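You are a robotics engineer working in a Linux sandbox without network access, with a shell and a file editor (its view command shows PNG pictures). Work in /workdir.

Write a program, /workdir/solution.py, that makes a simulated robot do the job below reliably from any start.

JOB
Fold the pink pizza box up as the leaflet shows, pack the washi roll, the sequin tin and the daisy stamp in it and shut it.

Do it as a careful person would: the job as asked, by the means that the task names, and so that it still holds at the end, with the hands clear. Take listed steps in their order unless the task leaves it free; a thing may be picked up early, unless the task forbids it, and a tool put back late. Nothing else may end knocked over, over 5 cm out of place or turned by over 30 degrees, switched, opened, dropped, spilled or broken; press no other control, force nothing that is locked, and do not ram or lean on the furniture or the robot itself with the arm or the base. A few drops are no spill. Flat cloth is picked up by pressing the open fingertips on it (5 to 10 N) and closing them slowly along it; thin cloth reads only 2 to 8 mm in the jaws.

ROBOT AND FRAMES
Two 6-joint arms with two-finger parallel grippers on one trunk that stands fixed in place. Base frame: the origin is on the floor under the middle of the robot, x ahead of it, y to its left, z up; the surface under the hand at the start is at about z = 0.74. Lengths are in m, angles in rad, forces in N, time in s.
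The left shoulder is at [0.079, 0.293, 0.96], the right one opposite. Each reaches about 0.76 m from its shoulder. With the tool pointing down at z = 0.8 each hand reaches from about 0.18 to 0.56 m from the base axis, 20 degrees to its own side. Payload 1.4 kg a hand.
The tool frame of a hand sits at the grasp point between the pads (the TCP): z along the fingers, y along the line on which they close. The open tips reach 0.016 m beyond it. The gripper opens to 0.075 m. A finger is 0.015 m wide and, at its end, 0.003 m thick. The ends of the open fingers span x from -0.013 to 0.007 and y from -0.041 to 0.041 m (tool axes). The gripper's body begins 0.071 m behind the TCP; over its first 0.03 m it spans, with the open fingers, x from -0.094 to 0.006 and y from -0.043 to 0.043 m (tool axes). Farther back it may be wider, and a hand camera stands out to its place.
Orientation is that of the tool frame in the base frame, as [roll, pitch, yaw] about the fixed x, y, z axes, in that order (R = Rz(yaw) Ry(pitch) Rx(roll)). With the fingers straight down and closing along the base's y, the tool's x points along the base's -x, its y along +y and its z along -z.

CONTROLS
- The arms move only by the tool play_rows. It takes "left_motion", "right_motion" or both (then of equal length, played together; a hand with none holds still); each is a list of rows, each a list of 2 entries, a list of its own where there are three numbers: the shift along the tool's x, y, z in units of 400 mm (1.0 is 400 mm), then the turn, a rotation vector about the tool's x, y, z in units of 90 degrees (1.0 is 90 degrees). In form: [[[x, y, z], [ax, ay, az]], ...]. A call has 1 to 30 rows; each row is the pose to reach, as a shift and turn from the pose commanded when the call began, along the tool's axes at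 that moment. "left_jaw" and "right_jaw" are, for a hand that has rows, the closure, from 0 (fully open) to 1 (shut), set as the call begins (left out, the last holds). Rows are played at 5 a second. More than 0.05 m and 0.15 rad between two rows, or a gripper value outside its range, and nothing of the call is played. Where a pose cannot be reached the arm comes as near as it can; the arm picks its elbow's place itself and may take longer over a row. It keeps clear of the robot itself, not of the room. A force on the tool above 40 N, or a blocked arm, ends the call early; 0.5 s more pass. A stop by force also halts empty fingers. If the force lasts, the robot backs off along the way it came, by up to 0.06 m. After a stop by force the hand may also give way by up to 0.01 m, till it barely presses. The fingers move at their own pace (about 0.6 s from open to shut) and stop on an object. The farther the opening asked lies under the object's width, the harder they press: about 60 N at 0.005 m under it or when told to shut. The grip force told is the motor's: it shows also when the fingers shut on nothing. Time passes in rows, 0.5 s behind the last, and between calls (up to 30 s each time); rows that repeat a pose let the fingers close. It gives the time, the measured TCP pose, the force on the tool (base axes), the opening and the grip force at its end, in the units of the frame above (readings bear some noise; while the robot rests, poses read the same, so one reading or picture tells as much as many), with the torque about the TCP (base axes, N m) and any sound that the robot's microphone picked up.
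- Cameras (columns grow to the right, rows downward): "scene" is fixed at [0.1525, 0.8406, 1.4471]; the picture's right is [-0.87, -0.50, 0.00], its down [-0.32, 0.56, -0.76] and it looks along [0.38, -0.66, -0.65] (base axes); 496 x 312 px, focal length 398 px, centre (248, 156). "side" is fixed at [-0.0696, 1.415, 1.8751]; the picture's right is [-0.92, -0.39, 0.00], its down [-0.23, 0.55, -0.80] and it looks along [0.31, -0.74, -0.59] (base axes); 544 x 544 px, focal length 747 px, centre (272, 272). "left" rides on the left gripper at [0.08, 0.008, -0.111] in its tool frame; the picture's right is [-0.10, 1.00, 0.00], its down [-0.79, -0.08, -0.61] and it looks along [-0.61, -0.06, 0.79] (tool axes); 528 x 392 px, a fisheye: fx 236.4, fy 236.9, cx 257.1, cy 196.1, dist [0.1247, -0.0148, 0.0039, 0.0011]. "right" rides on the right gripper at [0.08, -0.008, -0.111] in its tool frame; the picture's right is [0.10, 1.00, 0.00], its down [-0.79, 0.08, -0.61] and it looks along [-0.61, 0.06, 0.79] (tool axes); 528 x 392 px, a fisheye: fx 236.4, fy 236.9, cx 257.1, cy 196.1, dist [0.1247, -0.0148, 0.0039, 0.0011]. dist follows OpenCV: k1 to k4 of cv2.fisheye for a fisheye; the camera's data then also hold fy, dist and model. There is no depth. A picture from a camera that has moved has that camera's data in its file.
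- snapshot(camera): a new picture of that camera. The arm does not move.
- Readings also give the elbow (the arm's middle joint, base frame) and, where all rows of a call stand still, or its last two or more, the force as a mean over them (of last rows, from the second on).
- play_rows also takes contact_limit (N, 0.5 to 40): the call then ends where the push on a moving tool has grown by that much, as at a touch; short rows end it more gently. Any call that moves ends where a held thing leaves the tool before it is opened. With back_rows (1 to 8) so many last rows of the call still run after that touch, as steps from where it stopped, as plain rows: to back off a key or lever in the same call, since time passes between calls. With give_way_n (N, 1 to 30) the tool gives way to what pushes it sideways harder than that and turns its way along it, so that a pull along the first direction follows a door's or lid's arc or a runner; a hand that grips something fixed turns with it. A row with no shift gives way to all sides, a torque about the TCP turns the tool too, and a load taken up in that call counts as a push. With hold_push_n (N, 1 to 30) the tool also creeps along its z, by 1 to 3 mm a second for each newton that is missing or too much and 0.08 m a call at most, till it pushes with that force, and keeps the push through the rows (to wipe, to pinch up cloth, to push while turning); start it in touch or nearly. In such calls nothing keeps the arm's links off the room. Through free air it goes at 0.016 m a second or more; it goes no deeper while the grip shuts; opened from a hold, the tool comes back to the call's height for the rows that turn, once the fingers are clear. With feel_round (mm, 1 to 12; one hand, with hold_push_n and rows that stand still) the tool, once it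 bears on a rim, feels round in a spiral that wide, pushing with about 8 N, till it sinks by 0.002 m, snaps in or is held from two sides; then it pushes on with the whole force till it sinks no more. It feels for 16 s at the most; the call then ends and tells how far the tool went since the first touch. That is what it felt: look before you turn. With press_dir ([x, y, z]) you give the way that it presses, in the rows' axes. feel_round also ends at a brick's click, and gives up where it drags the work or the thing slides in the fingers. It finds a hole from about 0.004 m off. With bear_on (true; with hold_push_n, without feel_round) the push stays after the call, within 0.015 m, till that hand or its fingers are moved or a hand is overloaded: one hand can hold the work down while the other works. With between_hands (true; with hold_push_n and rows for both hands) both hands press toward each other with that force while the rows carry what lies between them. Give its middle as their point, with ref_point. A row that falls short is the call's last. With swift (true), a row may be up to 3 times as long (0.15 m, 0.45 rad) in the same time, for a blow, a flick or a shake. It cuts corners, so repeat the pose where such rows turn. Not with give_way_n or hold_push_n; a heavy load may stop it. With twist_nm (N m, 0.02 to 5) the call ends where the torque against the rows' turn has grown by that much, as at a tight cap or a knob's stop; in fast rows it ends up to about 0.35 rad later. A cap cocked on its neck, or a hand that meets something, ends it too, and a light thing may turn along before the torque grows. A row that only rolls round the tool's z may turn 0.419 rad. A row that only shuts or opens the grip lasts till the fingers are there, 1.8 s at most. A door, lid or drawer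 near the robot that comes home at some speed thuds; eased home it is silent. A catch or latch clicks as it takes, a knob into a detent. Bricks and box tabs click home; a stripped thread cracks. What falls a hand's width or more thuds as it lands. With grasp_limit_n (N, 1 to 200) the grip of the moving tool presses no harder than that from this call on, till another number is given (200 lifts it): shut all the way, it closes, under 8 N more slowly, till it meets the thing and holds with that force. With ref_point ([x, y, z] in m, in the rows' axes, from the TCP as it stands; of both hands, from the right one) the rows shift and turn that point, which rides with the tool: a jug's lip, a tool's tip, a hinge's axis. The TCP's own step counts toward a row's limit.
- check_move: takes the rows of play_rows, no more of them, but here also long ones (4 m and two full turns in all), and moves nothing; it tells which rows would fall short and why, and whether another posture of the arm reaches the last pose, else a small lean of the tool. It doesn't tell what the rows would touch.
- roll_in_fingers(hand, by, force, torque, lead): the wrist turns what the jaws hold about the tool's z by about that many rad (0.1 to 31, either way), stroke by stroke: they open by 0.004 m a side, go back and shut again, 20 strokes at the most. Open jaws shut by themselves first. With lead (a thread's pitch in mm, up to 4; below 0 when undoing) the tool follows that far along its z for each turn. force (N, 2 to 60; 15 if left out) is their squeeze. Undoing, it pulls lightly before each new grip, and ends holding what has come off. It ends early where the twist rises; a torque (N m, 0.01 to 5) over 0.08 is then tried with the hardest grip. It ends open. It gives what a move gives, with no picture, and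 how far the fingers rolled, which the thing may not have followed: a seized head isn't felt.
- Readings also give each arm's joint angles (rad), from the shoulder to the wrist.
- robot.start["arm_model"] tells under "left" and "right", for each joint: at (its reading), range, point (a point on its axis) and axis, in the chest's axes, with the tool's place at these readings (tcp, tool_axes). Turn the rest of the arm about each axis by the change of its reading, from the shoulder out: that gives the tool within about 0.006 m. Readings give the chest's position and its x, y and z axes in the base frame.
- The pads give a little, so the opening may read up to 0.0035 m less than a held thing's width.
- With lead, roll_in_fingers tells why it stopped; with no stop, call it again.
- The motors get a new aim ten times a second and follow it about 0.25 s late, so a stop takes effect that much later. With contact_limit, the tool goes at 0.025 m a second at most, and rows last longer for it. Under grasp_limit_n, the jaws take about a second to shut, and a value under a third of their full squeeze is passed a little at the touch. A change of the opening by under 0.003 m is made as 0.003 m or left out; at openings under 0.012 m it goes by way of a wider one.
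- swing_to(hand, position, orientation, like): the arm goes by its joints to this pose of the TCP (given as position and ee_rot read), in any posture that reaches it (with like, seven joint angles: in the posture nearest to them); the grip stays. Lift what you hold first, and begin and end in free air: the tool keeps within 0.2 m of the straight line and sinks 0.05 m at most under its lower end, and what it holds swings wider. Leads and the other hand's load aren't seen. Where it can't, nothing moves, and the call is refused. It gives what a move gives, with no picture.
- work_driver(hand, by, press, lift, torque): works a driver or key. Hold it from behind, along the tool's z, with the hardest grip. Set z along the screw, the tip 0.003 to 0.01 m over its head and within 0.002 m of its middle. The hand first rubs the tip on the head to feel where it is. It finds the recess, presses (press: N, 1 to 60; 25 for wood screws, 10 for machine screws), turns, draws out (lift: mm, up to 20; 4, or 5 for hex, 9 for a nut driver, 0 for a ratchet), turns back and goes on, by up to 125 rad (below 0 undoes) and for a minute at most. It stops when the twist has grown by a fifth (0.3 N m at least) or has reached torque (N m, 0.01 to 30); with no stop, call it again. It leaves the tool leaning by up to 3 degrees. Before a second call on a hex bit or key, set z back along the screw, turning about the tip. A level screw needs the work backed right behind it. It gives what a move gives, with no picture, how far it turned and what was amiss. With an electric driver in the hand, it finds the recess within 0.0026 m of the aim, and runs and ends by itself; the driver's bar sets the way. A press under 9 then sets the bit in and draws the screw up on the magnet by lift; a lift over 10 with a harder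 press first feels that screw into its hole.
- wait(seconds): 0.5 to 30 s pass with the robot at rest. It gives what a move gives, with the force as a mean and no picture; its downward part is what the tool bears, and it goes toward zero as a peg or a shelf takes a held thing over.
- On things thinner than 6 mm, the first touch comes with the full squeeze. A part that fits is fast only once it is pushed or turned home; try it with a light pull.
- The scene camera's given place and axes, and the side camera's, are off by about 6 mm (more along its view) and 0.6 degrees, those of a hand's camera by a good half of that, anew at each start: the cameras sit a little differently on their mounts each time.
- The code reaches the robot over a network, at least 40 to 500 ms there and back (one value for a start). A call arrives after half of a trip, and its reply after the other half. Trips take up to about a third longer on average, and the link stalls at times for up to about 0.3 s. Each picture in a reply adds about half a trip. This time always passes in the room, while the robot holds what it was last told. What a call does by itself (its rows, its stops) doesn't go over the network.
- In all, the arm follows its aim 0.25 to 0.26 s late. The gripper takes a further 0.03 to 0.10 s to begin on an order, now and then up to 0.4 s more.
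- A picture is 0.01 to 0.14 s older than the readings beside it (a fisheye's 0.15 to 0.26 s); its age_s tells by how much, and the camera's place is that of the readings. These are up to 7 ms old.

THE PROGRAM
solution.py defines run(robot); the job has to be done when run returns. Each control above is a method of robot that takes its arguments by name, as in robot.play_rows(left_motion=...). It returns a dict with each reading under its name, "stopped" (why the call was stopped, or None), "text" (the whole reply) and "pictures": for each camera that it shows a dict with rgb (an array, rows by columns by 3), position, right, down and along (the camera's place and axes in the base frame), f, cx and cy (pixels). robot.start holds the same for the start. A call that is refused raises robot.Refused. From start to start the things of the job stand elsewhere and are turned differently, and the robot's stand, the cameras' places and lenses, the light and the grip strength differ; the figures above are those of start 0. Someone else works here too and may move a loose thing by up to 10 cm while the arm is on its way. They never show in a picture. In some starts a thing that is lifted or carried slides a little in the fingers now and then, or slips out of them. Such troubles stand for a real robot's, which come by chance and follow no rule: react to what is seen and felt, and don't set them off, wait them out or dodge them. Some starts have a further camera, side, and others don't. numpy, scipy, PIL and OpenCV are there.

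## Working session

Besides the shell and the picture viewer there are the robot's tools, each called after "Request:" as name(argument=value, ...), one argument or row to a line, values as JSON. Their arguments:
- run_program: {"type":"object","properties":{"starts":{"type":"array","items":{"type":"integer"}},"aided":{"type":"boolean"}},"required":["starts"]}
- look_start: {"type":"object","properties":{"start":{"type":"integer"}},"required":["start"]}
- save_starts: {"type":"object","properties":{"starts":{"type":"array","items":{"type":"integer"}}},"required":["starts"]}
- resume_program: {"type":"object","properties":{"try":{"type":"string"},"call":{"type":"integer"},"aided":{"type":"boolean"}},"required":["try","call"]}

Start 0 reads:
time: 0.0
left_position: [0.3564, 0.1737, 0.9539]
left_ee_rot: [3.133, 0.014, 3.134]
left_wrist_force: [-0.1, 1.3, -0.2]
left_wrist_torque: [0.02, 0.0, 0.0]
left_finger_gap: 0.0749
left_gripper_force: 0.1
left_joint angles: [0.361, 0.344, 0.0, 1.522, 1.265, 1.583, 0.354]
left_elbow: [0.1621, 0.2608, 1.2078]
right_position: [0.3006, -0.1442, 0.9934]
right_ee_rot: [3.129, -0.002, -3.136]
right_wrist_force: [-0.1, 0.2, 0.0]
right_wrist_torque: [0.03, 0.01, 0.03]
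right_finger_gap: 0.0749
right_gripper_force: 0.1
right_joint angles: [0.496, 0.199, 0.0, 1.553, 1.386, 1.559, 0.49]
right_elbow: [0.1231, -0.2659, 1.219]
chest position: [0.0001, -0.0, 0.9601]
chest axes: [[1.0, 0.0, 0.0], [0.0, 1.0, 0.0], [0.0, 0.0, 1.0]]
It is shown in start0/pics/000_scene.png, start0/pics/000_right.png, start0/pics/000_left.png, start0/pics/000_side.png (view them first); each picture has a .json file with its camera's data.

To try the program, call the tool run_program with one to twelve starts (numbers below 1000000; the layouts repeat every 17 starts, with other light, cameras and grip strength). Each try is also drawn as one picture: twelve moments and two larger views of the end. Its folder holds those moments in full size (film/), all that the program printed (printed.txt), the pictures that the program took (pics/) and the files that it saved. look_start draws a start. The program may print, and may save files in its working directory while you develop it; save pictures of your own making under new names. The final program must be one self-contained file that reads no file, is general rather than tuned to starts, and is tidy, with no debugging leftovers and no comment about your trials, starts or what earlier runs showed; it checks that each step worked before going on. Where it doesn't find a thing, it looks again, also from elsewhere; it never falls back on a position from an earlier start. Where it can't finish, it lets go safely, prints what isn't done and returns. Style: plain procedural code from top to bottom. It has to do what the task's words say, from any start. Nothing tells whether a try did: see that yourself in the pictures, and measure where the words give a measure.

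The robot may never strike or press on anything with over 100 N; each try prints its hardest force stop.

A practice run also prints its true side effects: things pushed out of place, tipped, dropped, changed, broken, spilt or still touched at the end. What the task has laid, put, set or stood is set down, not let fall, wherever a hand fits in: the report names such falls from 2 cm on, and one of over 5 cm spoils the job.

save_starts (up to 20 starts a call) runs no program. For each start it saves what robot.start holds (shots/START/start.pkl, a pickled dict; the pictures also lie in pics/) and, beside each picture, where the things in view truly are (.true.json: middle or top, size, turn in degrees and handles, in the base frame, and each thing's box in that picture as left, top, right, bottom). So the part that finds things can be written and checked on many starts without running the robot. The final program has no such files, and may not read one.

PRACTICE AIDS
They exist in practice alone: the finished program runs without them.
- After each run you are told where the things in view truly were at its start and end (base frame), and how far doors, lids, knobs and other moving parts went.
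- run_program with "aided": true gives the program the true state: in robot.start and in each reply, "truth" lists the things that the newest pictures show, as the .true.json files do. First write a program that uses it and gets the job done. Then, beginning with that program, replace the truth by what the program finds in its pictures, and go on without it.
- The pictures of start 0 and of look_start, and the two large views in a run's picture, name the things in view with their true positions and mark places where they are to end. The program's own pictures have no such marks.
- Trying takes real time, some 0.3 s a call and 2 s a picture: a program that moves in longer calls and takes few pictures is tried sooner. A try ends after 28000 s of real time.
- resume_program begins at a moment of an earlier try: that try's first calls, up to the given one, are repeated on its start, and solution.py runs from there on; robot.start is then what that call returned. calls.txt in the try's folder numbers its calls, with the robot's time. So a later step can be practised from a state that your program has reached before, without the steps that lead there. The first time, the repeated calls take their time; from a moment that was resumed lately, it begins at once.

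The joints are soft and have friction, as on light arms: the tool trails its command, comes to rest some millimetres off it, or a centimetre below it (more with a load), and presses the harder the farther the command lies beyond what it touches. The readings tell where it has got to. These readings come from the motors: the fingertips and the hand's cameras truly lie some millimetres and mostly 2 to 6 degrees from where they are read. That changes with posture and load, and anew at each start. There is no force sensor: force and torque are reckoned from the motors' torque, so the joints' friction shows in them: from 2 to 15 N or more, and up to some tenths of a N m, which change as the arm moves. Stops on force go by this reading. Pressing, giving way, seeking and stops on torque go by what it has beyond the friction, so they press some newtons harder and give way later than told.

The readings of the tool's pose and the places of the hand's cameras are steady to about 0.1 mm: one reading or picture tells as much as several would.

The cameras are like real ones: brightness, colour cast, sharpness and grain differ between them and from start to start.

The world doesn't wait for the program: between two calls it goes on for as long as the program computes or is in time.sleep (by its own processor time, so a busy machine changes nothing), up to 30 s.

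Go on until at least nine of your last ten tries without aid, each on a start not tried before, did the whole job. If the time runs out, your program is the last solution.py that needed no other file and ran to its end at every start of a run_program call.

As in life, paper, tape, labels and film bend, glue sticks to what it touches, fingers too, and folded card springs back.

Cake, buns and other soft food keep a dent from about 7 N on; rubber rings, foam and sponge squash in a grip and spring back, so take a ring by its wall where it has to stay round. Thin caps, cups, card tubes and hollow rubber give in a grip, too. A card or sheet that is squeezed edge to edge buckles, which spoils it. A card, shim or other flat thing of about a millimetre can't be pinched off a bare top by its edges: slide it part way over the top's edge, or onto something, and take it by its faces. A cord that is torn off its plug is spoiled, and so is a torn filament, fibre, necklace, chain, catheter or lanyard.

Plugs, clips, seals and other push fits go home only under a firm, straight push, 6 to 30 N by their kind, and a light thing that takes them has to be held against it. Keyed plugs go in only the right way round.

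```bash
cd /workdir; ls -laR . | head -50; cat start0/pics/*.json; nproc; free -g; python3 -V
```

```text
.:
total 16
drwxr-xr-x  4 agent agent 4096 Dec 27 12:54 .
drwxr-xr-x 22 root  root  4096 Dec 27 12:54 ..
drwxr-xr-x  2 agent agent 4096 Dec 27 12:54 pics
drwxr-xr-x  3 agent agent 4096 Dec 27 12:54 start0

./pics:
total 8
drwxr-xr-x 2 agent agent 4096 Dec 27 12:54 .
drwxr-xr-x 4 agent agent 4096 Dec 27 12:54 ..

./start0:
total 12
drwxr-xr-x 3 agent agent 4096 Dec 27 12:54 .
drwxr-xr-x 4 agent agent 4096 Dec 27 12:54 ..
drwxr-xr-x 2 agent agent 4096 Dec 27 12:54 pics

./start0/pics:
total 1272
drwxr-xr-x 2 agent agent   4096 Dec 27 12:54 .
drwxr-xr-x 3 agent agent   4096 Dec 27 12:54 ..
-rw-r--r-- 1 agent agent    275 Jan  1  1970 000_left.json
-rw-r--r-- 1 agent agent 289444 Jan  1  1970 000_left.png
-rw-r--r-- 1 agent agent    271 Jan  1  1970 000_right.json
-rw-r--r-- 1 agent agent 295035 Jan  1  1970 000_right.png
-rw-r--r-- 1 agent agent    199 Jan  1  1970 000_scene.json
-rw-r--r-- 1 agent agent 252464 Jan  1  1970 000_scene.png
-rw-r--r-- 1 agent agent    196 Jan  1  1970 000_side.json
-rw-r--r-- 1 agent agent 430929 Jan  1  1970 000_side.png
{"position": [0.2745, 0.1803, 1.0632], "right": [0.1048, 0.9944, 0.0099], "down": [0.7787, -0.0883, 0.6211], "along": [0.6186, -0.0574, -0.7836], "f": 236.4, "cx": 257.1, "cy": 196.1, "fy": 236.9, "dist": [0.1247, -0.0148, 0.0039, 0.0011], "model": "fisheye", "age_s": 0.178}{"position": [0.2214, -0.1536, 1.1047], "right": [-0.1032, 0.9946, 0.0129], "down": [0.7887, 0.074, 0.6103], "along": [0.6061, 0.0731, -0.792], "f": 236.4, "cx": 257.1, "cy": 196.1, "fy": 236.9, "dist": [0.1247, -0.0148, 0.0039, 0.0011], "model": "fisheye", "age_s": 0.2}{"position": [0.1525, 0.8406, 1.4471], "right": [-0.8665, -0.4992, 0.0], "down": [-0.3239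, 0.5623, -0.7608], "along": [0.3798, -0.6593, -0.6489], "f": 398.1, "cx": 248.0, "cy": 156.0, "age_s": 0.103}{"position": [-0.0696, 1.415, 1.8751], "right": [-0.921, -0.3897, 0.0], "down": [-0.2319, 0.548, -0.8037], "along": [0.3132, -0.7402, -0.595], "f": 747.3, "cx": 272.0, "cy": 272.0, "age_s": 0.049}2
               total        used        free      shared  buff/cache   available
Mem:               3           0           3           0           0           3
Swap:              0           0           0
Python 3.13.15
```

View /workdir/start0/pics/000_scene.png

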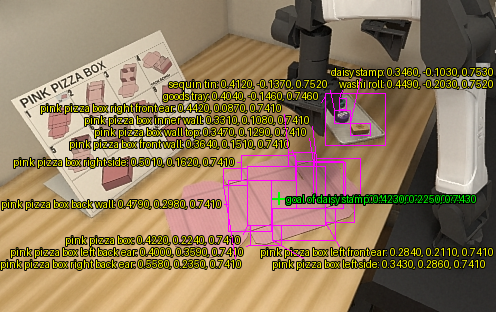

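View /workdir/start0/pics/000_side.png

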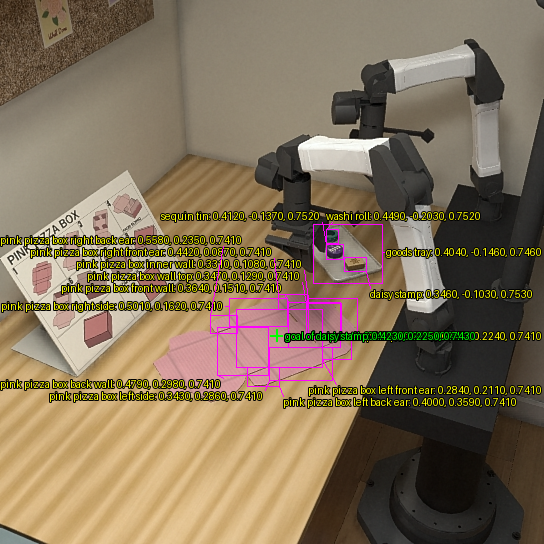

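View /workdir/start0/pics/000_left.png

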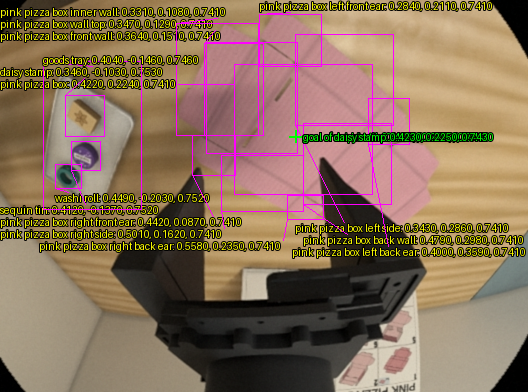

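View /workdir/start0/pics/000_right.png

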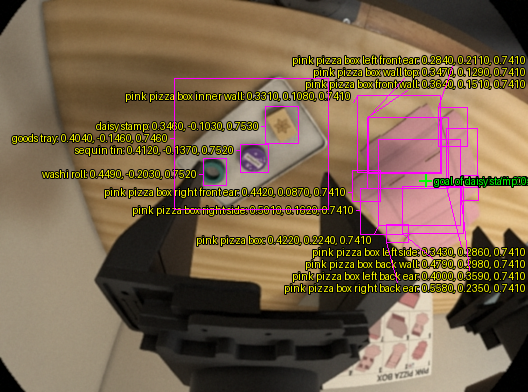

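Request:
save_starts(
  starts=[0,1,2,3,4,5,6,7,8,9,10,11,12,13,14,15,16],
)

```text
shots/0: start.pkl, pics/000_scene.true.json, pics/000_right.true.json, pics/000_left.true.json, pics/000_side.true.json
shots/1: start.pkl, pics/000_scene.true.json, pics/000_right.true.json, pics/000_left.true.json, pics/000_side.true.json
shots/2: start.pkl, pics/000_scene.true.json, pics/000_right.true.json, pics/000_left.true.json, pics/000_side.true.json
shots/3: start.pkl, pics/000_scene.true.json, pics/000_right.true.json, pics/000_left.true.json, pics/000_side.true.json
shots/4: start.pkl, pics/000_scene.true.json, pics/000_right.true.json, pics/000_left.true.json, pics/000_side.true.json
shots/5: start.pkl, pics/000_scene.true.json, pics/000_right.true.json, pics/000_left.true.json, pics/000_side.true.json
shots/6: start.pkl, pics/000_scene.true.json, pics/000_right.true.json, pics/000_left.true.json, pics/000_side.true.json
shots/7: start.pkl, pics/000_scene.true.json, pics/000_right.true.json, pics/000_left.true.json, pics/000_side.true.json
shots/8: start.pkl, pics/000_scene.true.json, pics/000_right.true.json, pics/000_left.true.json, pics/000_side.true.json
shots/9: start.pkl, pics/000_scene.true.json, pics/000_right.true.json, pics/000_left.true.json, pics/000_side.true.json
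shots/10: start.pkl, pics/000_scene.true.json, pics/000_right.true.json, pics/000_left.true.json, pics/000_side.true.json
shots/11: start.pkl, pics/000_scene.true.json, pics/000_right.true.json, pics/000_left.true.json, pics/000_side.true.json
shots/12: start.pkl, pics/000_scene.true.json, pics/000_right.true.json, pics/000_left.true.json, pics/000_side.true.json
shots/13: start.pkl, pics/000_scene.true.json, pics/000_right.true.json, pics/000_left.true.json, pics/000_side.true.json
shots/14: start.pkl, pics/000_scene.true.json, pics/000_right.true.json, pics/000_left.true.json, pics/000_side.true.json
shots/15: start.pkl, pics/000_scene.true.json, pics/000_right.true.json, pics/000_left.true.json, pics/000_side.true.json
shots/16: start.pkl, pics/000_scene.true.json, pics/000_right.true.json, pics/000_left.true.json, pics/000_side.true.json
```

```bash
cd /workdir; ls shots/0 shots/0/pics; cat shots/0/pics/000_side.true.json; python3 -c "
import pickle
d=pickle.load(open('shots/0/start.pkl','rb'))
for k,v in d.items():
    if k=='pictures':
        for c,p in v.items(): print(c,{a:(b if a!='rgb' else b.shape) for a,b in p.items()})
    else: print(k,':',v)
"; pip list 2>/dev/null
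```

```text
shots/0:
pics
start.pkl

shots/0/pics:
000_left.json
000_left.png
000_left.true.json
000_right.json
000_right.png
000_right.true.json
000_scene.json
000_scene.png
000_scene.true.json
000_side.json
000_side.png
000_side.true.json
{"time_s": 0.0, "things": [{"name": "pink pizza box", "centre": [0.422, 0.224, 0.741], "size": [0.153, 0.138, 0.003], "yaw": -38.0, "tilt": 0, "foot_top_z": [0.74, 0.743], "box": [236, 309, 322, 367]}, {"name": "washi roll", "centre": [0.449, -0.203, 0.752], "size": [0.044, 0.044, 0.016], "yaw": 47.0, "tilt": 0, "foot_top_z": [0.744, 0.76], "box": [326, 229, 338, 243]}, {"name": "pink pizza box inside", "top": [0.423, 0.225, 0.743], "size": [0.126, 0.101], "yaw": -38.0}, {"name": "sequin tin", "centre": [0.412, -0.137, 0.752], "size": [0.046, 0.046, 0.017], "yaw": 59.0, "tilt": 0, "foot_top_z": [0.744, 0.761], "box": [326, 244, 343, 259]}, {"name": "daisy stamp", "centre": [0.346, -0.103, 0.753], "size": [0.048, 0.032, 0.018], "yaw": 39.0, "tilt": 0, "foot_top_z": [0.744, 0.762], "box": [344, 257, 366, 271]}, {"name": "pink pizza box front wall", "centre": [0.364, 0.151, 0.741], "moves": "turns", "axis": [-0.79, 0.62, 0.0], "pivot": [0.379, 0.17, 0.741], "now": -0.0, "shut_open": [90.0, 0.0], "box": [288, 302, 340, 347]}, {"name": "pink pizza box wall top", "centre": [0.347, 0.129, 0.741], "moves": "turns", "axis": [-0.79, 0.62, 0.0], "pivot": [0.35, 0.132, 0.741], "now": -0.0, "shut_open": [90.0, 0.0], "box": [306, 303, 341, 339]}, {"name": "pink pizza box inner wall", "centre": [0.331, 0.108, 0.741], "handles": [[0.321, 0.096, 0.741]], "moves": "turns", "axis": [-0.79, 0.62, 0.0], "pivot": [0.345, 0.127, 0.741], "now": 0.0, "shut_open": [90.0, 0.0], "box": [308, 298, 357, 339]}, {"name": "pink pizza box left front ear", "centre": [0.284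, 0.211, 0.741], "handles": [[0.278, 0.188, 0.741]], "moves": "turns", "axis": [-0.79, 0.62, 0.0], "pivot": [0.302, 0.235, 0.741], "now": -0.0, "shut_open": [90.0, 0.0], "box": [322, 339, 351, 359]}, {"name": "pink pizza box left side", "centre": [0.343, 0.286, 0.741], "moves": "turns", "axis": [0.62, 0.79, 0.0], "pivot": [0.362, 0.271, 0.741], "now": -0.0, "shut_open": [90.0, 0.0], "box": [269, 347, 332, 380]}, {"name": "pink pizza box right front ear", "centre": [0.442, 0.087, 0.741], "handles": [[0.425, 0.072, 0.741]], "moves": "turns", "axis": [-0.79, 0.62, 0.0], "pivot": [0.461, 0.11, 0.741], "now": -0.0, "shut_open": [90.0, 0.0], "box": [278, 294, 307, 309]}, {"name": "pink pizza box right side", "centre": [0.501, 0.162, 0.741], "moves": "turns", "axis": [-0.62, -0.79, 0.0], "pivot": [0.482, 0.177, 0.741], "now": -0.0, "shut_open": [90.0, 0.0], "box": [229, 298, 287, 326]}, {"name": "goods tray", "centre": [0.404, -0.146, 0.746], "size": [0.14, 0.23, 0.012], "yaw": 47.0, "tilt": 0, "foot_top_z": [0.74, 0.752], "box": [313, 224, 382, 283]}, {"name": "pink pizza box back wall", "centre": [0.479, 0.298, 0.741], "moves": "turns", "axis": [0.79, -0.62, 0.0], "pivot": [0.465, 0.279, 0.741], "now": -0.0, "shut_open": [90.0, 0.0], "box": [217, 327, 268, 375]}, {"name": "pink pizza box left back ear", "centre": [0.4, 0.359, 0.741], "handles": [[0.42, 0.369, 0.741]], "moves": "turns", "axis": [0.79, -0.62, 0.0], "pivot": [0.383, 0.338, 0.741], "now": 0.0, "shut_open": [90.0, 0.0], "box": [247, 367, 279, 386]}, {"name": "pink pizza box right back ear", "centre": [0.558, 0.235, 0.741], "handles": [[0.567, 0.254, 0.741]], "moves": "turns", "axis": [0.79, -0.62, 0.0], "pivot": [0.542, 0.213, 0.741], "now": 0.0, "shut_open": [90.0, 0.0], "box": [210, 315, 237, 333]}]}stopped : None
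text : time: 0.0
left_position: [0.3564, 0.1737, 0.9539]
left_ee_rot: [3.133, 0.014, 3.134]
left_wrist_force: [-0.1, 1.3, -0.2]
left_wrist_torque: [0.02, 0.0, 0.0]
left_finger_gap: 0.0749
left_gripper_force: 0.1
left_joint angles: [0.361, 0.344, 0.0, 1.522, 1.265, 1.583, 0.354]
left_elbow: [0.1621, 0.2608, 1.2078]
right_position: [0.3006, -0.1442, 0.9934]
right_ee_rot: [3.129, -0.002, -3.136]
right_wrist_force: [-0.1, 0.2, 0.0]
right_wrist_torque: [0.03, 0.01, 0.03]
right_finger_gap: 0.0749
right_gripper_force: 0.1
right_joint angles: [0.496, 0.199, 0.0, 1.553, 1.386, 1.559, 0.49]
right_elbow: [0.1231, -0.2659, 1.219]
chest position: [0.0001, -0.0, 0.9601]
chest axes: [[1.0, 0.0, 0.0], [0.0, 1.0, 0.0], [0.0, 0.0, 1.0]]
time : 0.0
left_position : [0.3564, 0.1737, 0.9539]
left_ee_rot : [3.133, 0.014, 3.134]
left_wrist_force : [-0.1, 1.3, -0.2]
left_wrist_torque : [0.02, 0.0, 0.0]
left_finger_gap : 0.0749
left_gripper_force : 0.1
left_joint angles : [0.361, 0.344, 0.0, 1.522, 1.265, 1.583, 0.354]
left_elbow : [0.1621, 0.2608, 1.2078]
right_position : [0.3006, -0.1442, 0.9934]
right_ee_rot : [3.129, -0.002, -3.136]
right_wrist_force : [-0.1, 0.2, 0.0]
right_wrist_torque : [0.03, 0.01, 0.03]
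right_finger_gap : 0.0749
right_gripper_force : 0.1
right_joint angles : [0.496, 0.199, 0.0, 1.553, 1.386, 1.559, 0.49]
right_elbow : [0.1231, -0.2659, 1.219]
chest position : [0.0001, -0.0, 0.9601]
chest axes : [[1.0, 0.0, 0.0], [0.0, 1.0, 0.0], [0.0, 0.0, 1.0]]
scene {'position': array([0.1525, 0.8406, 1.4471]), 'right': array([-0.8665, -0.4992,  0.    ]), 'down': array([-0.3239,  0.5623, -0.7608]), 'along': array([ 0.3798, -0.6593, -0.6489]), 'f': 398.1, 'cx': 248.0, 'cy': 156.0, 'age_s': 0.103, 'rgb': (312, 496, 3)}
right {'position': array([ 0.2214, -0.1536,  1.1047]), 'right': array([-0.1032,  0.9946,  0.0129]), 'down': array([0.7887, 0.074 , 0.6103]), 'along': array([ 0.6061,  0.0731, -0.792 ]), 'f': 236.4, 'cx': 257.1, 'cy': 196.1, 'fy': 236.9, 'dist': array([ 0.1247, -0.0148,  0.0039,  0.0011]), 'model': 'fisheye', 'age_s': 0.2, 'rgb': (392, 528, 3)}
left {'position': array([0.2745, 0.1803, 1.0632]), 'right': array([0.1048, 0.9944, 0.0099]), 'down': array([ 0.7787, -0.0883,  0.6211]), 'along': array([ 0.6186, -0.0574, -0.7836]), 'f': 236.4, 'cx': 257.1, 'cy': 196.1, 'fy': 236.9, 'dist': array([ 0.1247, -0.0148,  0.0039,  0.0011]), 'model': 'fisheye', 'age_s': 0.178, 'rgb': (392, 528, 3)}
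side {'position': array([-0.0696,  1.415 ,  1.8751]), 'right': array([-0.921 , -0.3897,  0.    ]), 'down': array([-0.2319,  0.548 , -0.8037]), 'along': array([ 0.3132, -0.7402, -0.595 ]), 'f': 747.3, 'cx': 272.0, 'cy': 272.0, 'age_s': 0.049, 'rgb': (544, 544, 3)}
arm_model : {'left': {'at': [0.36146, 0.3447, 0.0, 1.52158, 1.26571, 1.58301, 0.35378], 'range': [[-2.58309, 3.01942], [-1.53589, 2.05949], [0.0, 0.0], [0.03491, 3.05433], [-1.53589, 1.53589], [0.03491, 3.10669], [-2.05949, 2.05949]], 'point': [[0.06, 0.3, -0.0409], [0.0787, 0.2929, 0.0], [0.0787, 0.2929, 0.0], [0.1621, 0.2614, 0.2485], [0.3977, 0.1723, 0.2346], [0.4354, 0.1581, 0.1609], [0.3989, 0.1724, 0.1253]], 'axis': [[0.0, 0.0, -1.0], [0.3536, 0.9354, 0.0], [0.0, 0.0, 0.0], [0.3536, 0.9354, 0.0], [0.3536, 0.9354, 0.0], [0.9354, -0.3536, 0.0097], [-0.0134, -0.008, 0.9999]], 'slides': [False, False, False, False, False, False, False], 'tcp': [0.3566, 0.1737, -0.0063], 'tool_axes': [[-0.9999, 0.0076, -0.0134], [0.0075, 0.9999, 0.0081], [0.0134, 0.008, -0.9999]]}, 'right': {'at': [0.49602, 0.19827, 0.0, 1.55387, 1.38597, 1.5591, 0.49044], 'range': [[-2.58309, 3.01942], [-1.53589, 2.05949], [0.0, 0.0], [0.03491, 3.05433], [-1.53589, 1.53589], [0.03491, 3.10669], [-2.05949, 2.05949]], 'point': [[0.06, -0.3, -0.0409], [0.0776, -0.2905, 0.0], [0.0776, -0.2905, 0.0], [0.1233, -0.2657, 0.2588], [0.3448, -0.1459, 0.2736], [0.3798, -0.127, 0.1998], [0.3449, -0.1454, 0.1644]], 'axis': [[0.0, 0.0, 1.0], [-0.4759, 0.8795, 0.0], [0.0, 0.0, 0.0], [-0.4759, 0.8795, 0.0], [-0.4759, 0.8795, 0.0], [-0.8795, -0.4759, -0.0034], [-0.0026, 0.012, -0.9999]], 'slides': [False, False, False, False, False, False, False], 'tcp': [0.3006, -0.1441, 0.0335], 'tool_axes': [[-1.0, -0.0056, 0.0025], [-0.0056, 0.9999, 0.012], [-0.0026, 0.012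, -0.9999]]}}
```

```bash
cd /workdir; mkdir -p v; python3 -c "
import cv2,numpy as np
for c,s in (('side',2),('scene',3),('left',3),('right',3)):
    im=cv2.imread(f'shots/0/pics/000_{c}.png')
    cv2.imwrite(f'v/s0_{c}.png',cv2.resize(im,None,fx=s,fy=s,interpolation=cv2.INTER_CUBIC))
import json,glob
for s in range(17):
    T=json.load(open(f'shots/{s}/pics/000_scene.true.json'))['things']
    print(s,[(t['name'],t['centre'],t['size'],t['yaw']) for t in T if 'size' in t and 'centre' in t])
"; pip list; python3 -c "import mujoco"; python3 -c "import matplotlib; print(matplotlib.__version__)"; which gcc g++
```

```text
0 [('pink pizza box', [0.422, 0.224, 0.741], [0.153, 0.138, 0.003], -38.0), ('washi roll', [0.449, -0.203, 0.752], [0.044, 0.044, 0.016], 47.0), ('sequin tin', [0.412, -0.137, 0.752], [0.046, 0.046, 0.017], 59.0), ('daisy stamp', [0.346, -0.103, 0.753], [0.048, 0.032, 0.018], 39.0), ('goods tray', [0.404, -0.146, 0.746], [0.14, 0.23, 0.012], 47.0)]
1 [('pink pizza box', [0.448, 0.274, 0.741], [0.153, 0.138, 0.003], -7.0), ('washi roll', [0.357, -0.138, 0.752], [0.044, 0.044, 0.016], -96.0), ('sequin tin', [0.427, -0.169, 0.752], [0.046, 0.046, 0.017], -84.0), ('daisy stamp', [0.5, -0.157, 0.753], [0.048, 0.032, 0.018], -104.0), ('goods tray', [0.428, -0.157, 0.746], [0.14, 0.23, 0.012], -96.0)]
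2 [('pink pizza box', [0.424, 0.111, 0.741], [0.153, 0.138, 0.003], 28.0), ('washi roll', [0.486, -0.208, 0.752], [0.044, 0.044, 0.016], 128.0), ('sequin tin', [0.414, -0.234, 0.752], [0.046, 0.046, 0.017], 140.0), ('daisy stamp', [0.37, -0.294, 0.753], [0.048, 0.032, 0.018], 120.0), ('goods tray', [0.422, -0.243, 0.746], [0.14, 0.23, 0.012], 128.0)]
3 [('pink pizza box', [0.443, 0.106, 0.741], [0.153, 0.138, 0.003], -74.0), ('washi roll', [0.613, -0.11, 0.752], [0.044, 0.044, 0.016], -172.0), ('sequin tin', [0.599, -0.185, 0.752], [0.046, 0.046, 0.017], -160.0), ('daisy stamp', [0.629, -0.253, 0.753], [0.048, 0.032, 0.018], -180.0), ('goods tray', [0.611, -0.183, 0.746], [0.14, 0.23, 0.012], -172.0)]
4 [('pink pizza box', [0.273, 0.241, 0.741], [0.153, 0.138, 0.003], -45.0), ('washi roll', [0.293, -0.051, 0.752], [0.044, 0.044, 0.016], -103.0), ('sequin tin', [0.357, -0.091, 0.752], [0.046, 0.046, 0.017], -91.0), ('daisy stamp', [0.432, -0.088, 0.753], [0.048, 0.032, 0.018], -111.0), ('goods tray', [0.36, -0.079, 0.746], [0.14, 0.23, 0.012], -103.0)]
5 [('pink pizza box', [0.51, 0.081, 0.741], [0.153, 0.138, 0.003], -46.0), ('washi roll', [0.491, -0.198, 0.752], [0.044, 0.044, 0.016], -138.0), ('sequin tin', [0.522, -0.267, 0.752], [0.046, 0.046, 0.017], -126.0), ('daisy stamp', [0.586, -0.307, 0.753], [0.048, 0.032, 0.018], -146.0), ('goods tray', [0.531, -0.259, 0.746], [0.14, 0.23, 0.012], -138.0)]
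6 [('pink pizza box', [0.466, 0.123, 0.741], [0.153, 0.138, 0.003], -88.0), ('washi roll', [0.392, -0.301, 0.752], [0.044, 0.044, 0.016], -34.0), ('sequin tin', [0.453, -0.255, 0.752], [0.046, 0.046, 0.017], -22.0), ('daisy stamp', [0.477, -0.185, 0.753], [0.048, 0.032, 0.018], -42.0), ('goods tray', [0.443, -0.249, 0.746], [0.14, 0.23, 0.012], -34.0)]
7 [('pink pizza box', [0.383, 0.184, 0.741], [0.153, 0.138, 0.003], -71.0), ('washi roll', [0.404, -0.13, 0.752], [0.044, 0.044, 0.016], 86.0), ('sequin tin', [0.334, -0.101, 0.752], [0.046, 0.046, 0.017], 98.0), ('daisy stamp', [0.26, -0.116, 0.753], [0.048, 0.032, 0.018], 78.0), ('goods tray', [0.333, -0.113, 0.746], [0.14, 0.23, 0.012], 86.0)]
8 [('pink pizza box', [0.38, 0.124, 0.741], [0.153, 0.138, 0.003], -89.0), ('washi roll', [0.336, -0.255, 0.752], [0.044, 0.044, 0.016], -18.0), ('sequin tin', [0.381, -0.194, 0.752], [0.046, 0.046, 0.017], -6.0), ('daisy stamp', [0.384, -0.119, 0.753], [0.048, 0.032, 0.018], -26.0), ('goods tray', [0.37, -0.19, 0.746], [0.14, 0.23, 0.012], -18.0)]
9 [('pink pizza box', [0.398, 0.118, 0.741], [0.153, 0.138, 0.003], -132.0), ('washi roll', [0.24, -0.28, 0.752], [0.044, 0.044, 0.016], -53.0), ('sequin tin', [0.312, -0.256, 0.752], [0.046, 0.046, 0.017], -41.0), ('daisy stamp', [0.358, -0.197, 0.753], [0.048, 0.032, 0.018], -61.0), ('goods tray', [0.305, -0.247, 0.746], [0.14, 0.23, 0.012], -53.0)]
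10 [('pink pizza box', [0.416, 0.132, 0.741], [0.153, 0.138, 0.003], -28.0), ('washi roll', [0.412, -0.125, 0.752], [0.044, 0.044, 0.016], -61.0), ('sequin tin', [0.487, -0.111, 0.752], [0.046, 0.046, 0.017], -49.0), ('daisy stamp', [0.54, -0.058, 0.753], [0.048, 0.032, 0.018], -69.0)]
11 [('pink pizza box', [0.446, 0.184, 0.741], [0.153, 0.138, 0.003], -52.0), ('washi roll', [0.481, -0.12, 0.752], [0.044, 0.044, 0.016], 68.0), ('sequin tin', [0.423, -0.071, 0.752], [0.046, 0.046, 0.017], 80.0), ('daisy stamp', [0.349, -0.062, 0.753], [0.048, 0.032, 0.018], 60.0), ('goods tray', [0.419, -0.082, 0.746], [0.14, 0.23, 0.012], 68.0)]
12 [('pink pizza box', [0.477, 0.243, 0.741], [0.153, 0.138, 0.003], 16.0), ('washi roll', [0.566, -0.067, 0.752], [0.044, 0.044, 0.016], 75.0), ('sequin tin', [0.503, -0.025, 0.752], [0.046, 0.046, 0.017], 87.0), ('daisy stamp', [0.428, -0.026, 0.753], [0.048, 0.032, 0.018], 67.0)]
13 [('pink pizza box', [0.365, 0.073, 0.741], [0.153, 0.138, 0.003], -83.0), ('washi roll', [0.55, -0.173, 0.752], [0.044, 0.044, 0.016], 131.0), ('sequin tin', [0.48, -0.202, 0.752], [0.046, 0.046, 0.017], 143.0), ('daisy stamp', [0.439, -0.264, 0.753], [0.048, 0.032, 0.018], 123.0), ('goods tray', [0.488, -0.211, 0.746], [0.14, 0.23, 0.012], 131.0)]
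14 [('pink pizza box', [0.46, 0.279, 0.741], [0.153, 0.138, 0.003], -160.0), ('washi roll', [0.593, -0.082, 0.752], [0.044, 0.044, 0.016], 99.0), ('sequin tin', [0.518, -0.07, 0.752], [0.046, 0.046, 0.017], 111.0), ('daisy stamp', [0.45, -0.101, 0.753], [0.048, 0.032, 0.018], 91.0), ('goods tray', [0.52, -0.082, 0.746], [0.14, 0.23, 0.012], 99.0)]
15 [('pink pizza box', [0.452, 0.18, 0.741], [0.153, 0.138, 0.003], -19.0), ('washi roll', [0.454, -0.085, 0.752], [0.044, 0.044, 0.016], -117.0), ('sequin tin', [0.507, -0.139, 0.752], [0.046, 0.046, 0.017], -105.0), ('daisy stamp', [0.58, -0.155, 0.753], [0.048, 0.032, 0.018], -125.0), ('goods tray', [0.512, -0.129, 0.746], [0.14, 0.23, 0.012], -117.0)]
16 [('pink pizza box', [0.401, 0.193, 0.741], [0.153, 0.138, 0.003], -96.0), ('washi roll', [0.477, -0.075, 0.752], [0.044, 0.044, 0.016], -171.0), ('sequin tin', [0.465, -0.15, 0.752], [0.046, 0.046, 0.017], -159.0), ('daisy stamp', [0.497, -0.217, 0.753], [0.048, 0.032, 0.018], -179.0), ('goods tray', [0.477, -0.148, 0.746], [0.14, 0.23, 0.012], -171.0)]bash: pip: command not found
Traceback (most recent call last):
  File "<string>", line 1, in <module>
    import matplotlib; print(matplotlib.__version__)
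    ^^^^^^^^^^^^^^^^^
ModuleNotFoundError: No module named 'matplotlib'
which: no gcc in (/usr/local/sbin:/usr/local/bin:/usr/sbin:/usr/bin:/sbin:/bin)
which: no g++ in (/usr/local/sbin:/usr/local/bin:/usr/sbin:/usr/bin:/sbin:/bin)
```

View /workdir/v/s0_scene.png

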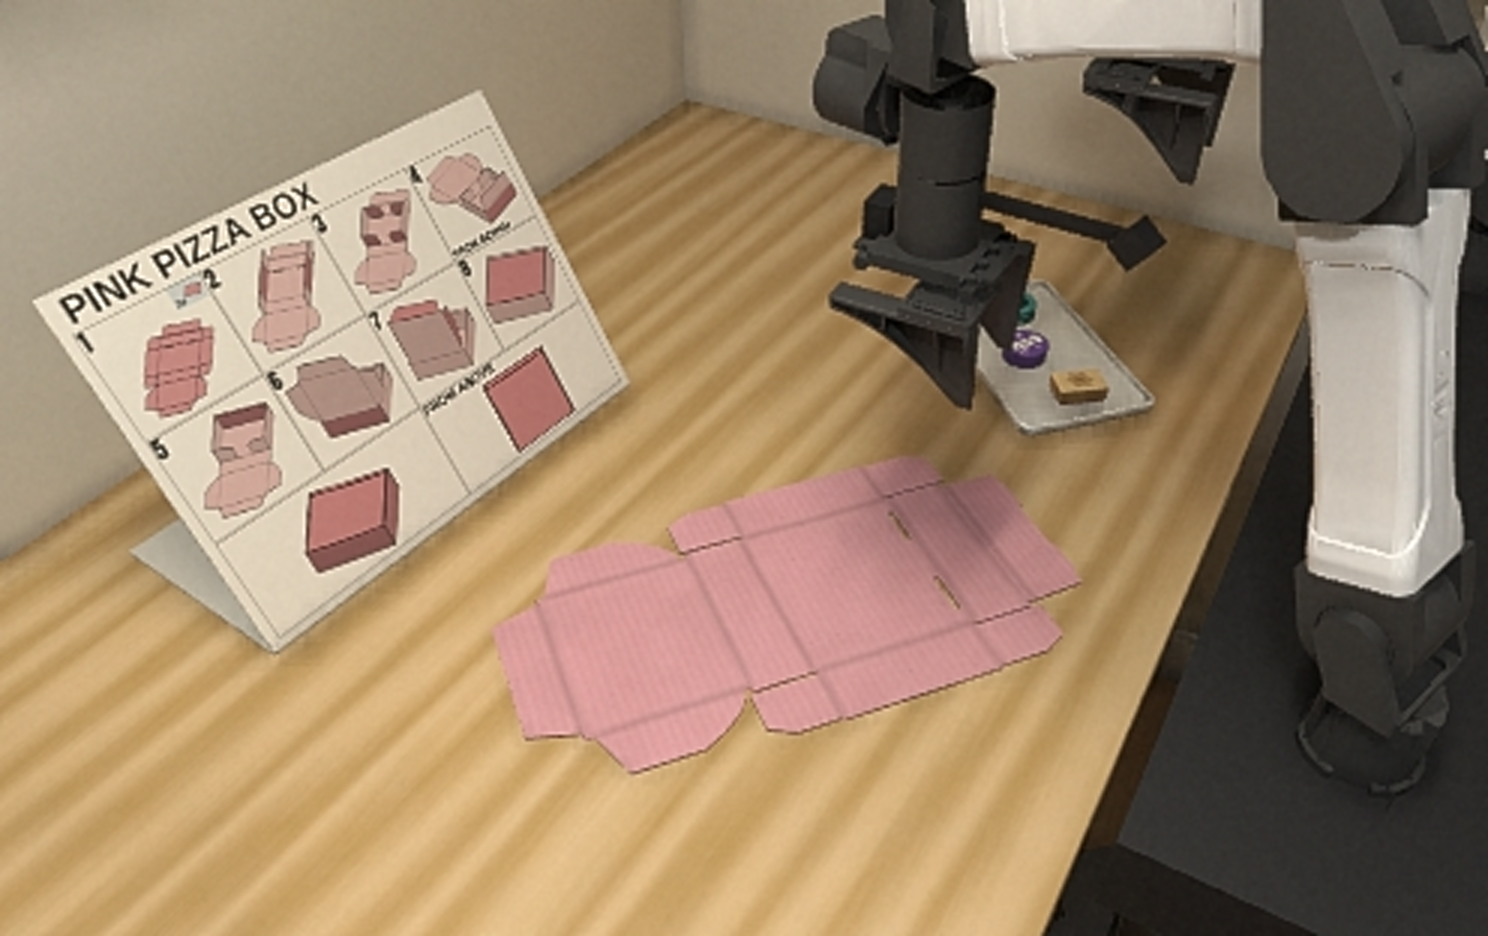

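View /workdir/v/s0_left.png

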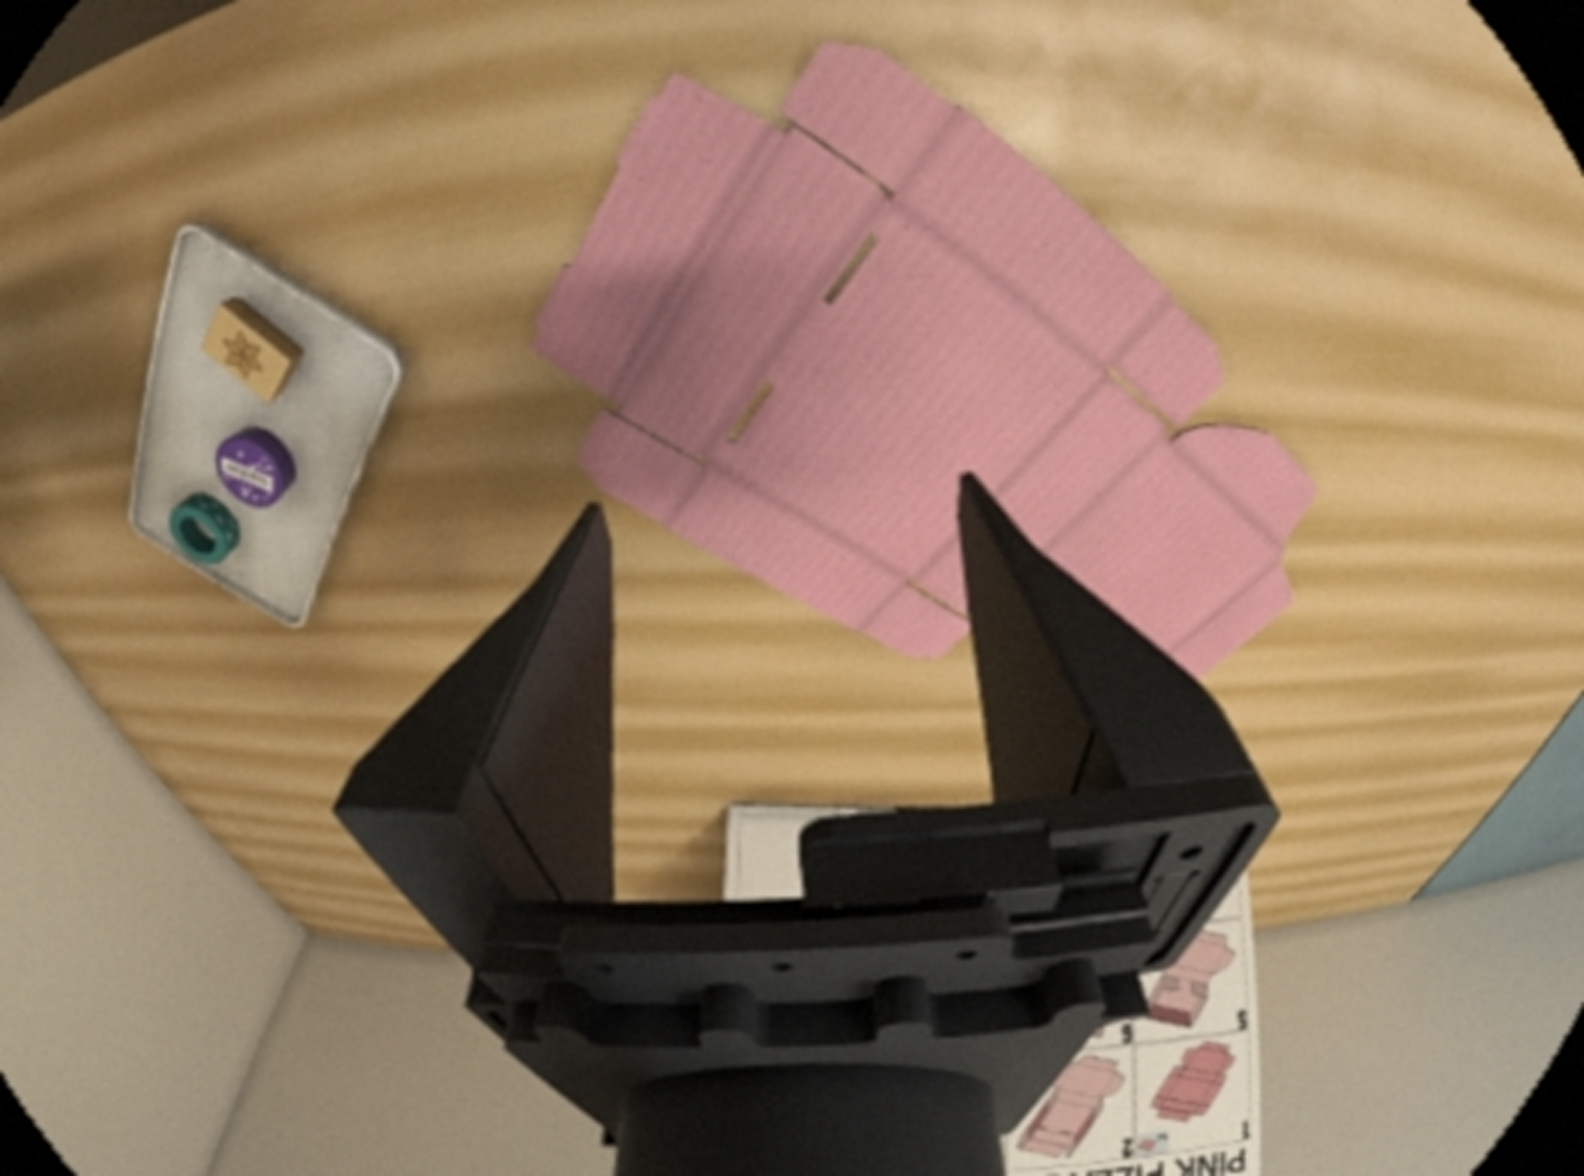

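View /workdir/v/s0_side.png

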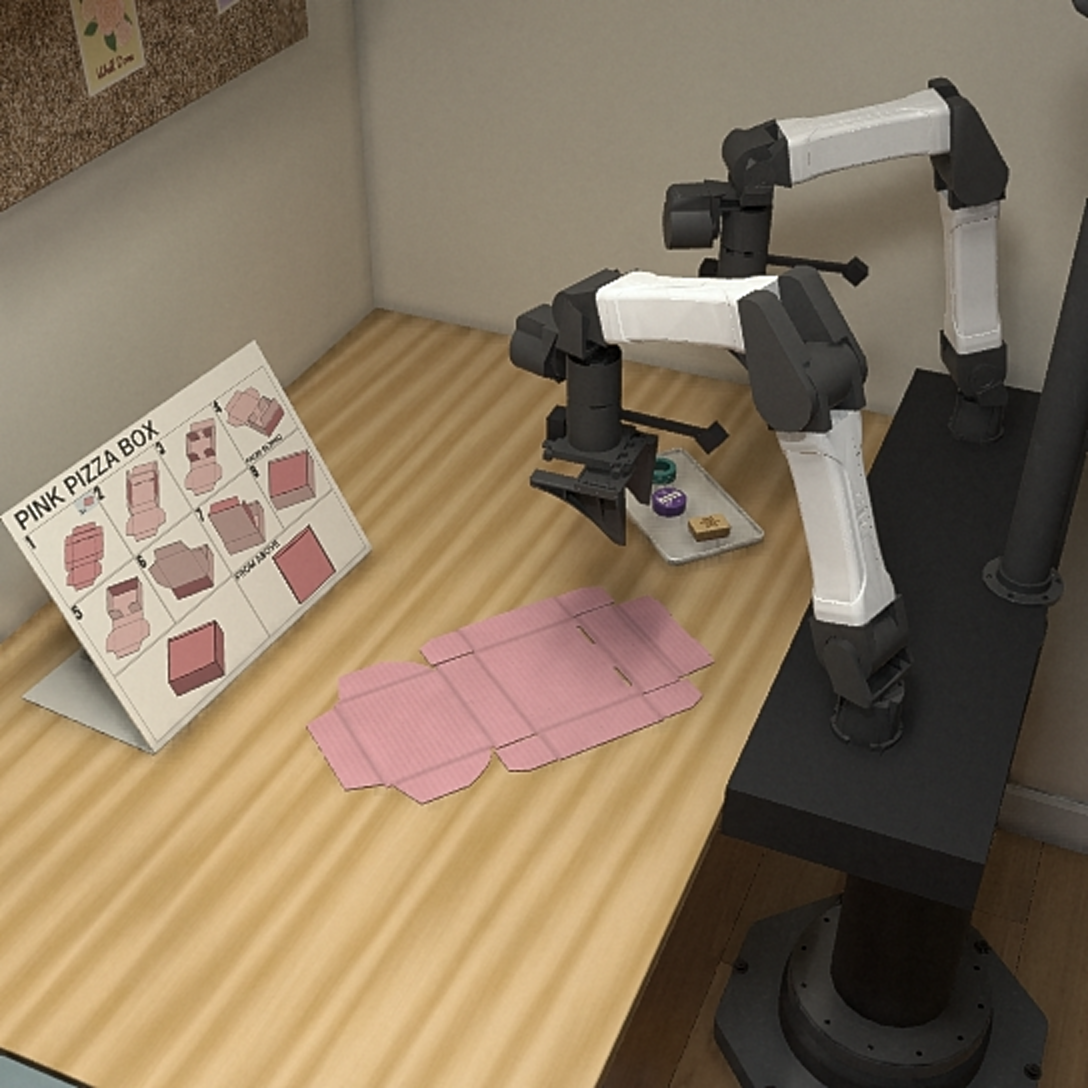

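```bash
cd /workdir; python3 -c "
import cv2,numpy as np,pickle
ims=[]
for s in range(17):
    d=pickle.load(open(f'shots/{s}/start.pkl','rb'))
    print(s,{c:(p['rgb'].shape,np.round(p['position'],2).tolist(),p['f']) for c,p in d['pictures'].items() if c in('scene','side')}, d['left_position'],d['right_position'],d['chest position'])
    im=cv2.imread(f'shots/{s}/pics/000_scene.png')
    h,w=im.shape[:2]
    sc=min(500/w,330/h)
    im=cv2.resize(im,None,fx=sc,fy=sc)
    c=np.zeros((330,500,3),np.uint8);c[:im.shape[0],:im.shape[1]]=im
    cv2.putText(c,str(s),(5,25),0,0.9,(0,255,255),2)
    ims.append(c)
ims.append(ims[0]*0)
cv2.imwrite('v/all_scene_a.png',np.vstack([np.hstack(ims[i*3:i*3+3]) for i in range(3)]))
cv2.imwrite('v/all_scene_b.png',np.vstack([np.hstack(ims[i*3:i*3+3]) for i in range(3,6)]))
"; python3 -c "
import importlib.metadata as m
print(sorted((d.metadata['Name'],d.version) for d in m.distributions()))"
```

```text
0 {'scene': ((312, 496, 3), [0.15, 0.84, 1.45], 398.1), 'side': ((544, 544, 3), [-0.07, 1.42, 1.88], 747.3)} [0.3564, 0.1737, 0.9539] [0.3006, -0.1442, 0.9934] [0.0001, -0.0, 0.9601]
1 {'scene': ((312, 496, 3), [0.14, 0.91, 1.35], 338.8), 'side': ((544, 544, 3), [-0.11, 1.51, 1.72], 747.3)} [0.2823, 0.1799, 0.9987] [0.2677, -0.0605, 0.9528] [-0.0002, 0.0001, 0.96]
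2 {'scene': ((312, 496, 3), [0.87, 0.65, 1.46], 428.6), 'side': ((544, 544, 3), [-0.59, 0.7, 2.07], 747.3)} [0.2705, 0.0386, 0.9966] [0.2913, -0.2664, 0.9522] [-0.0, 0.0001, 0.9601]
3 {'scene': ((312, 496, 3), [0.49, 0.71, 1.47], 384.3), 'side': ((544, 544, 3), [-0.04, 1.16, 1.93], 747.3)} [0.2684, 0.0505, 0.9524] [0.3385, -0.2022, 0.9833] [-0.0, 0.0, 0.9601]
4 {'scene': ((312, 496, 3), [-0.03, 0.8, 1.42], 410.5), 'side': ((544, 544, 3), [0.71, -0.36, 1.5], 451.3)} [0.3032, 0.253, 0.9521] [0.2673, -0.0612, 0.9529] [-0.0, -0.0002, 0.96]
5 {'scene': ((312, 496, 3), [0.19, 0.61, 1.37], 349.9), 'side': ((544, 544, 3), [-0.11, 1.17, 1.78], 747.3)} [0.2685, 0.0544, 0.9829] [0.3386, -0.2021, 0.9527] [-0.0, 0.0001, 0.96]
6 {'scene': ((312, 496, 3), [0.4, 0.71, 1.37], 394.6), 'side': ((544, 544, 3), [-0.19, 1.18, 1.75], 747.3)} [0.3198, 0.0884, 0.9541] [0.2814, -0.178, 1.0219] [0.0001, -0.0, 0.96]
7 {'scene': ((312, 496, 3), [0.08, 0.69, 1.52], 428.6), 'side': ((544, 544, 3), [0.75, 0.5, 1.65], 610.2)} [0.2524, 0.1005, 1.0211] [0.2589, -0.0874, 1.0147] [-0.0, 0.0, 0.9601]
8 {'scene': ((312, 496, 3), [0.22, 0.7, 1.4], 428.6), 'side': ((544, 544, 3), [0.55, 1.1, 2.11], 747.3)} [0.2675, 0.0588, 0.953] [0.3494, -0.1823, 0.9532] [-0.0, 0.0001, 0.9599]
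9 {'scene': ((312, 496, 3), [0.49, 0.69, 1.43], 394.0), 'side': ((544, 544, 3), [0.08, 1.28, 1.86], 747.3)} [0.2674, 0.0466, 0.9542] [0.313, -0.2414, 0.9908] [0.0001, -0.0001, 0.9601]
10 {'scene': ((312, 496, 3), [0.37, 0.65, 1.57], 348.1), 'side': ((544, 544, 3), [-0.22, 1.09, 1.97], 747.3)} [0.296, 0.1547, 0.9853] [0.2709, -0.4544, 1.0032] [0.0, -0.0001, 0.9599]
11 {'scene': ((312, 496, 3), [0.09, 0.6, 1.57], 404.9), 'side': ((544, 544, 3), [0.82, 0.79, 1.9], 747.3)} [0.3325, 0.209, 0.9526] [0.3122, -0.1187, 0.9517] [-0.0001, 0.0001, 0.96]
12 {'scene': ((312, 496, 3), [0.33, 0.85, 1.48], 313.2), 'side': ((544, 544, 3), [0.2, 1.42, 1.94], 747.3)} [0.3079, 0.2482, 0.952] [0.2892, -0.4161, 0.949] [-0.0, -0.0, 0.96]
13 {'scene': ((312, 496, 3), [0.35, 0.62, 1.52], 410.5), 'side': ((544, 544, 3), [-0.16, 1.01, 2.04], 747.3)} [0.269, 0.0513, 1.0004] [0.3808, -0.2389, 0.9518] [0.0001, 0.0001, 0.9599]
14 {'scene': ((312, 496, 3), [0.38, 0.71, 1.54], 310.4), 'side': ((544, 544, 3), [0.21, 1.31, 1.98], 747.3)} [0.2978, 0.1509, 1.0085] [0.3173, -0.1017, 0.9533] [-0.0, -0.0002, 0.9598]
15 {'scene': ((312, 496, 3), [0.24, 0.8, 1.36], 333.3), 'side': ((544, 544, 3), [-0.14, 1.7, 2.16], 747.3)} [0.3024, 0.1472, 1.0121] [0.3513, -0.1782, 0.9529] [-0.0, 0.0002, 0.9599]
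16 {'scene': ((312, 496, 3), [0.4, 0.78, 1.37], 369.1), 'side': ((544, 544, 3), [-0.16, 1.28, 1.76], 747.3)} [0.2937, 0.1578, 0.988] [0.309, -0.1218, 1.0009] [-0.0001, -0.0001, 0.96]
[('PyOpenGL', '3.1.10'), ('absl-py', '2.2.2'), ('etils', '1.12.0'), ('fsspec', '2024.12.0'), ('glfw', '2.10.0'), ('importlib_resources', '6.4.4'), ('mujoco', '3.10.0'), ('numpy', '2.3.5'), ('opencv-python-headless', '4.12.0.88'), ('pillow', '12.3.0'), ('scipy', '1.16.1'), ('typing_extensions', '4.15.0'), ('zipp', '3.21.0')]
```

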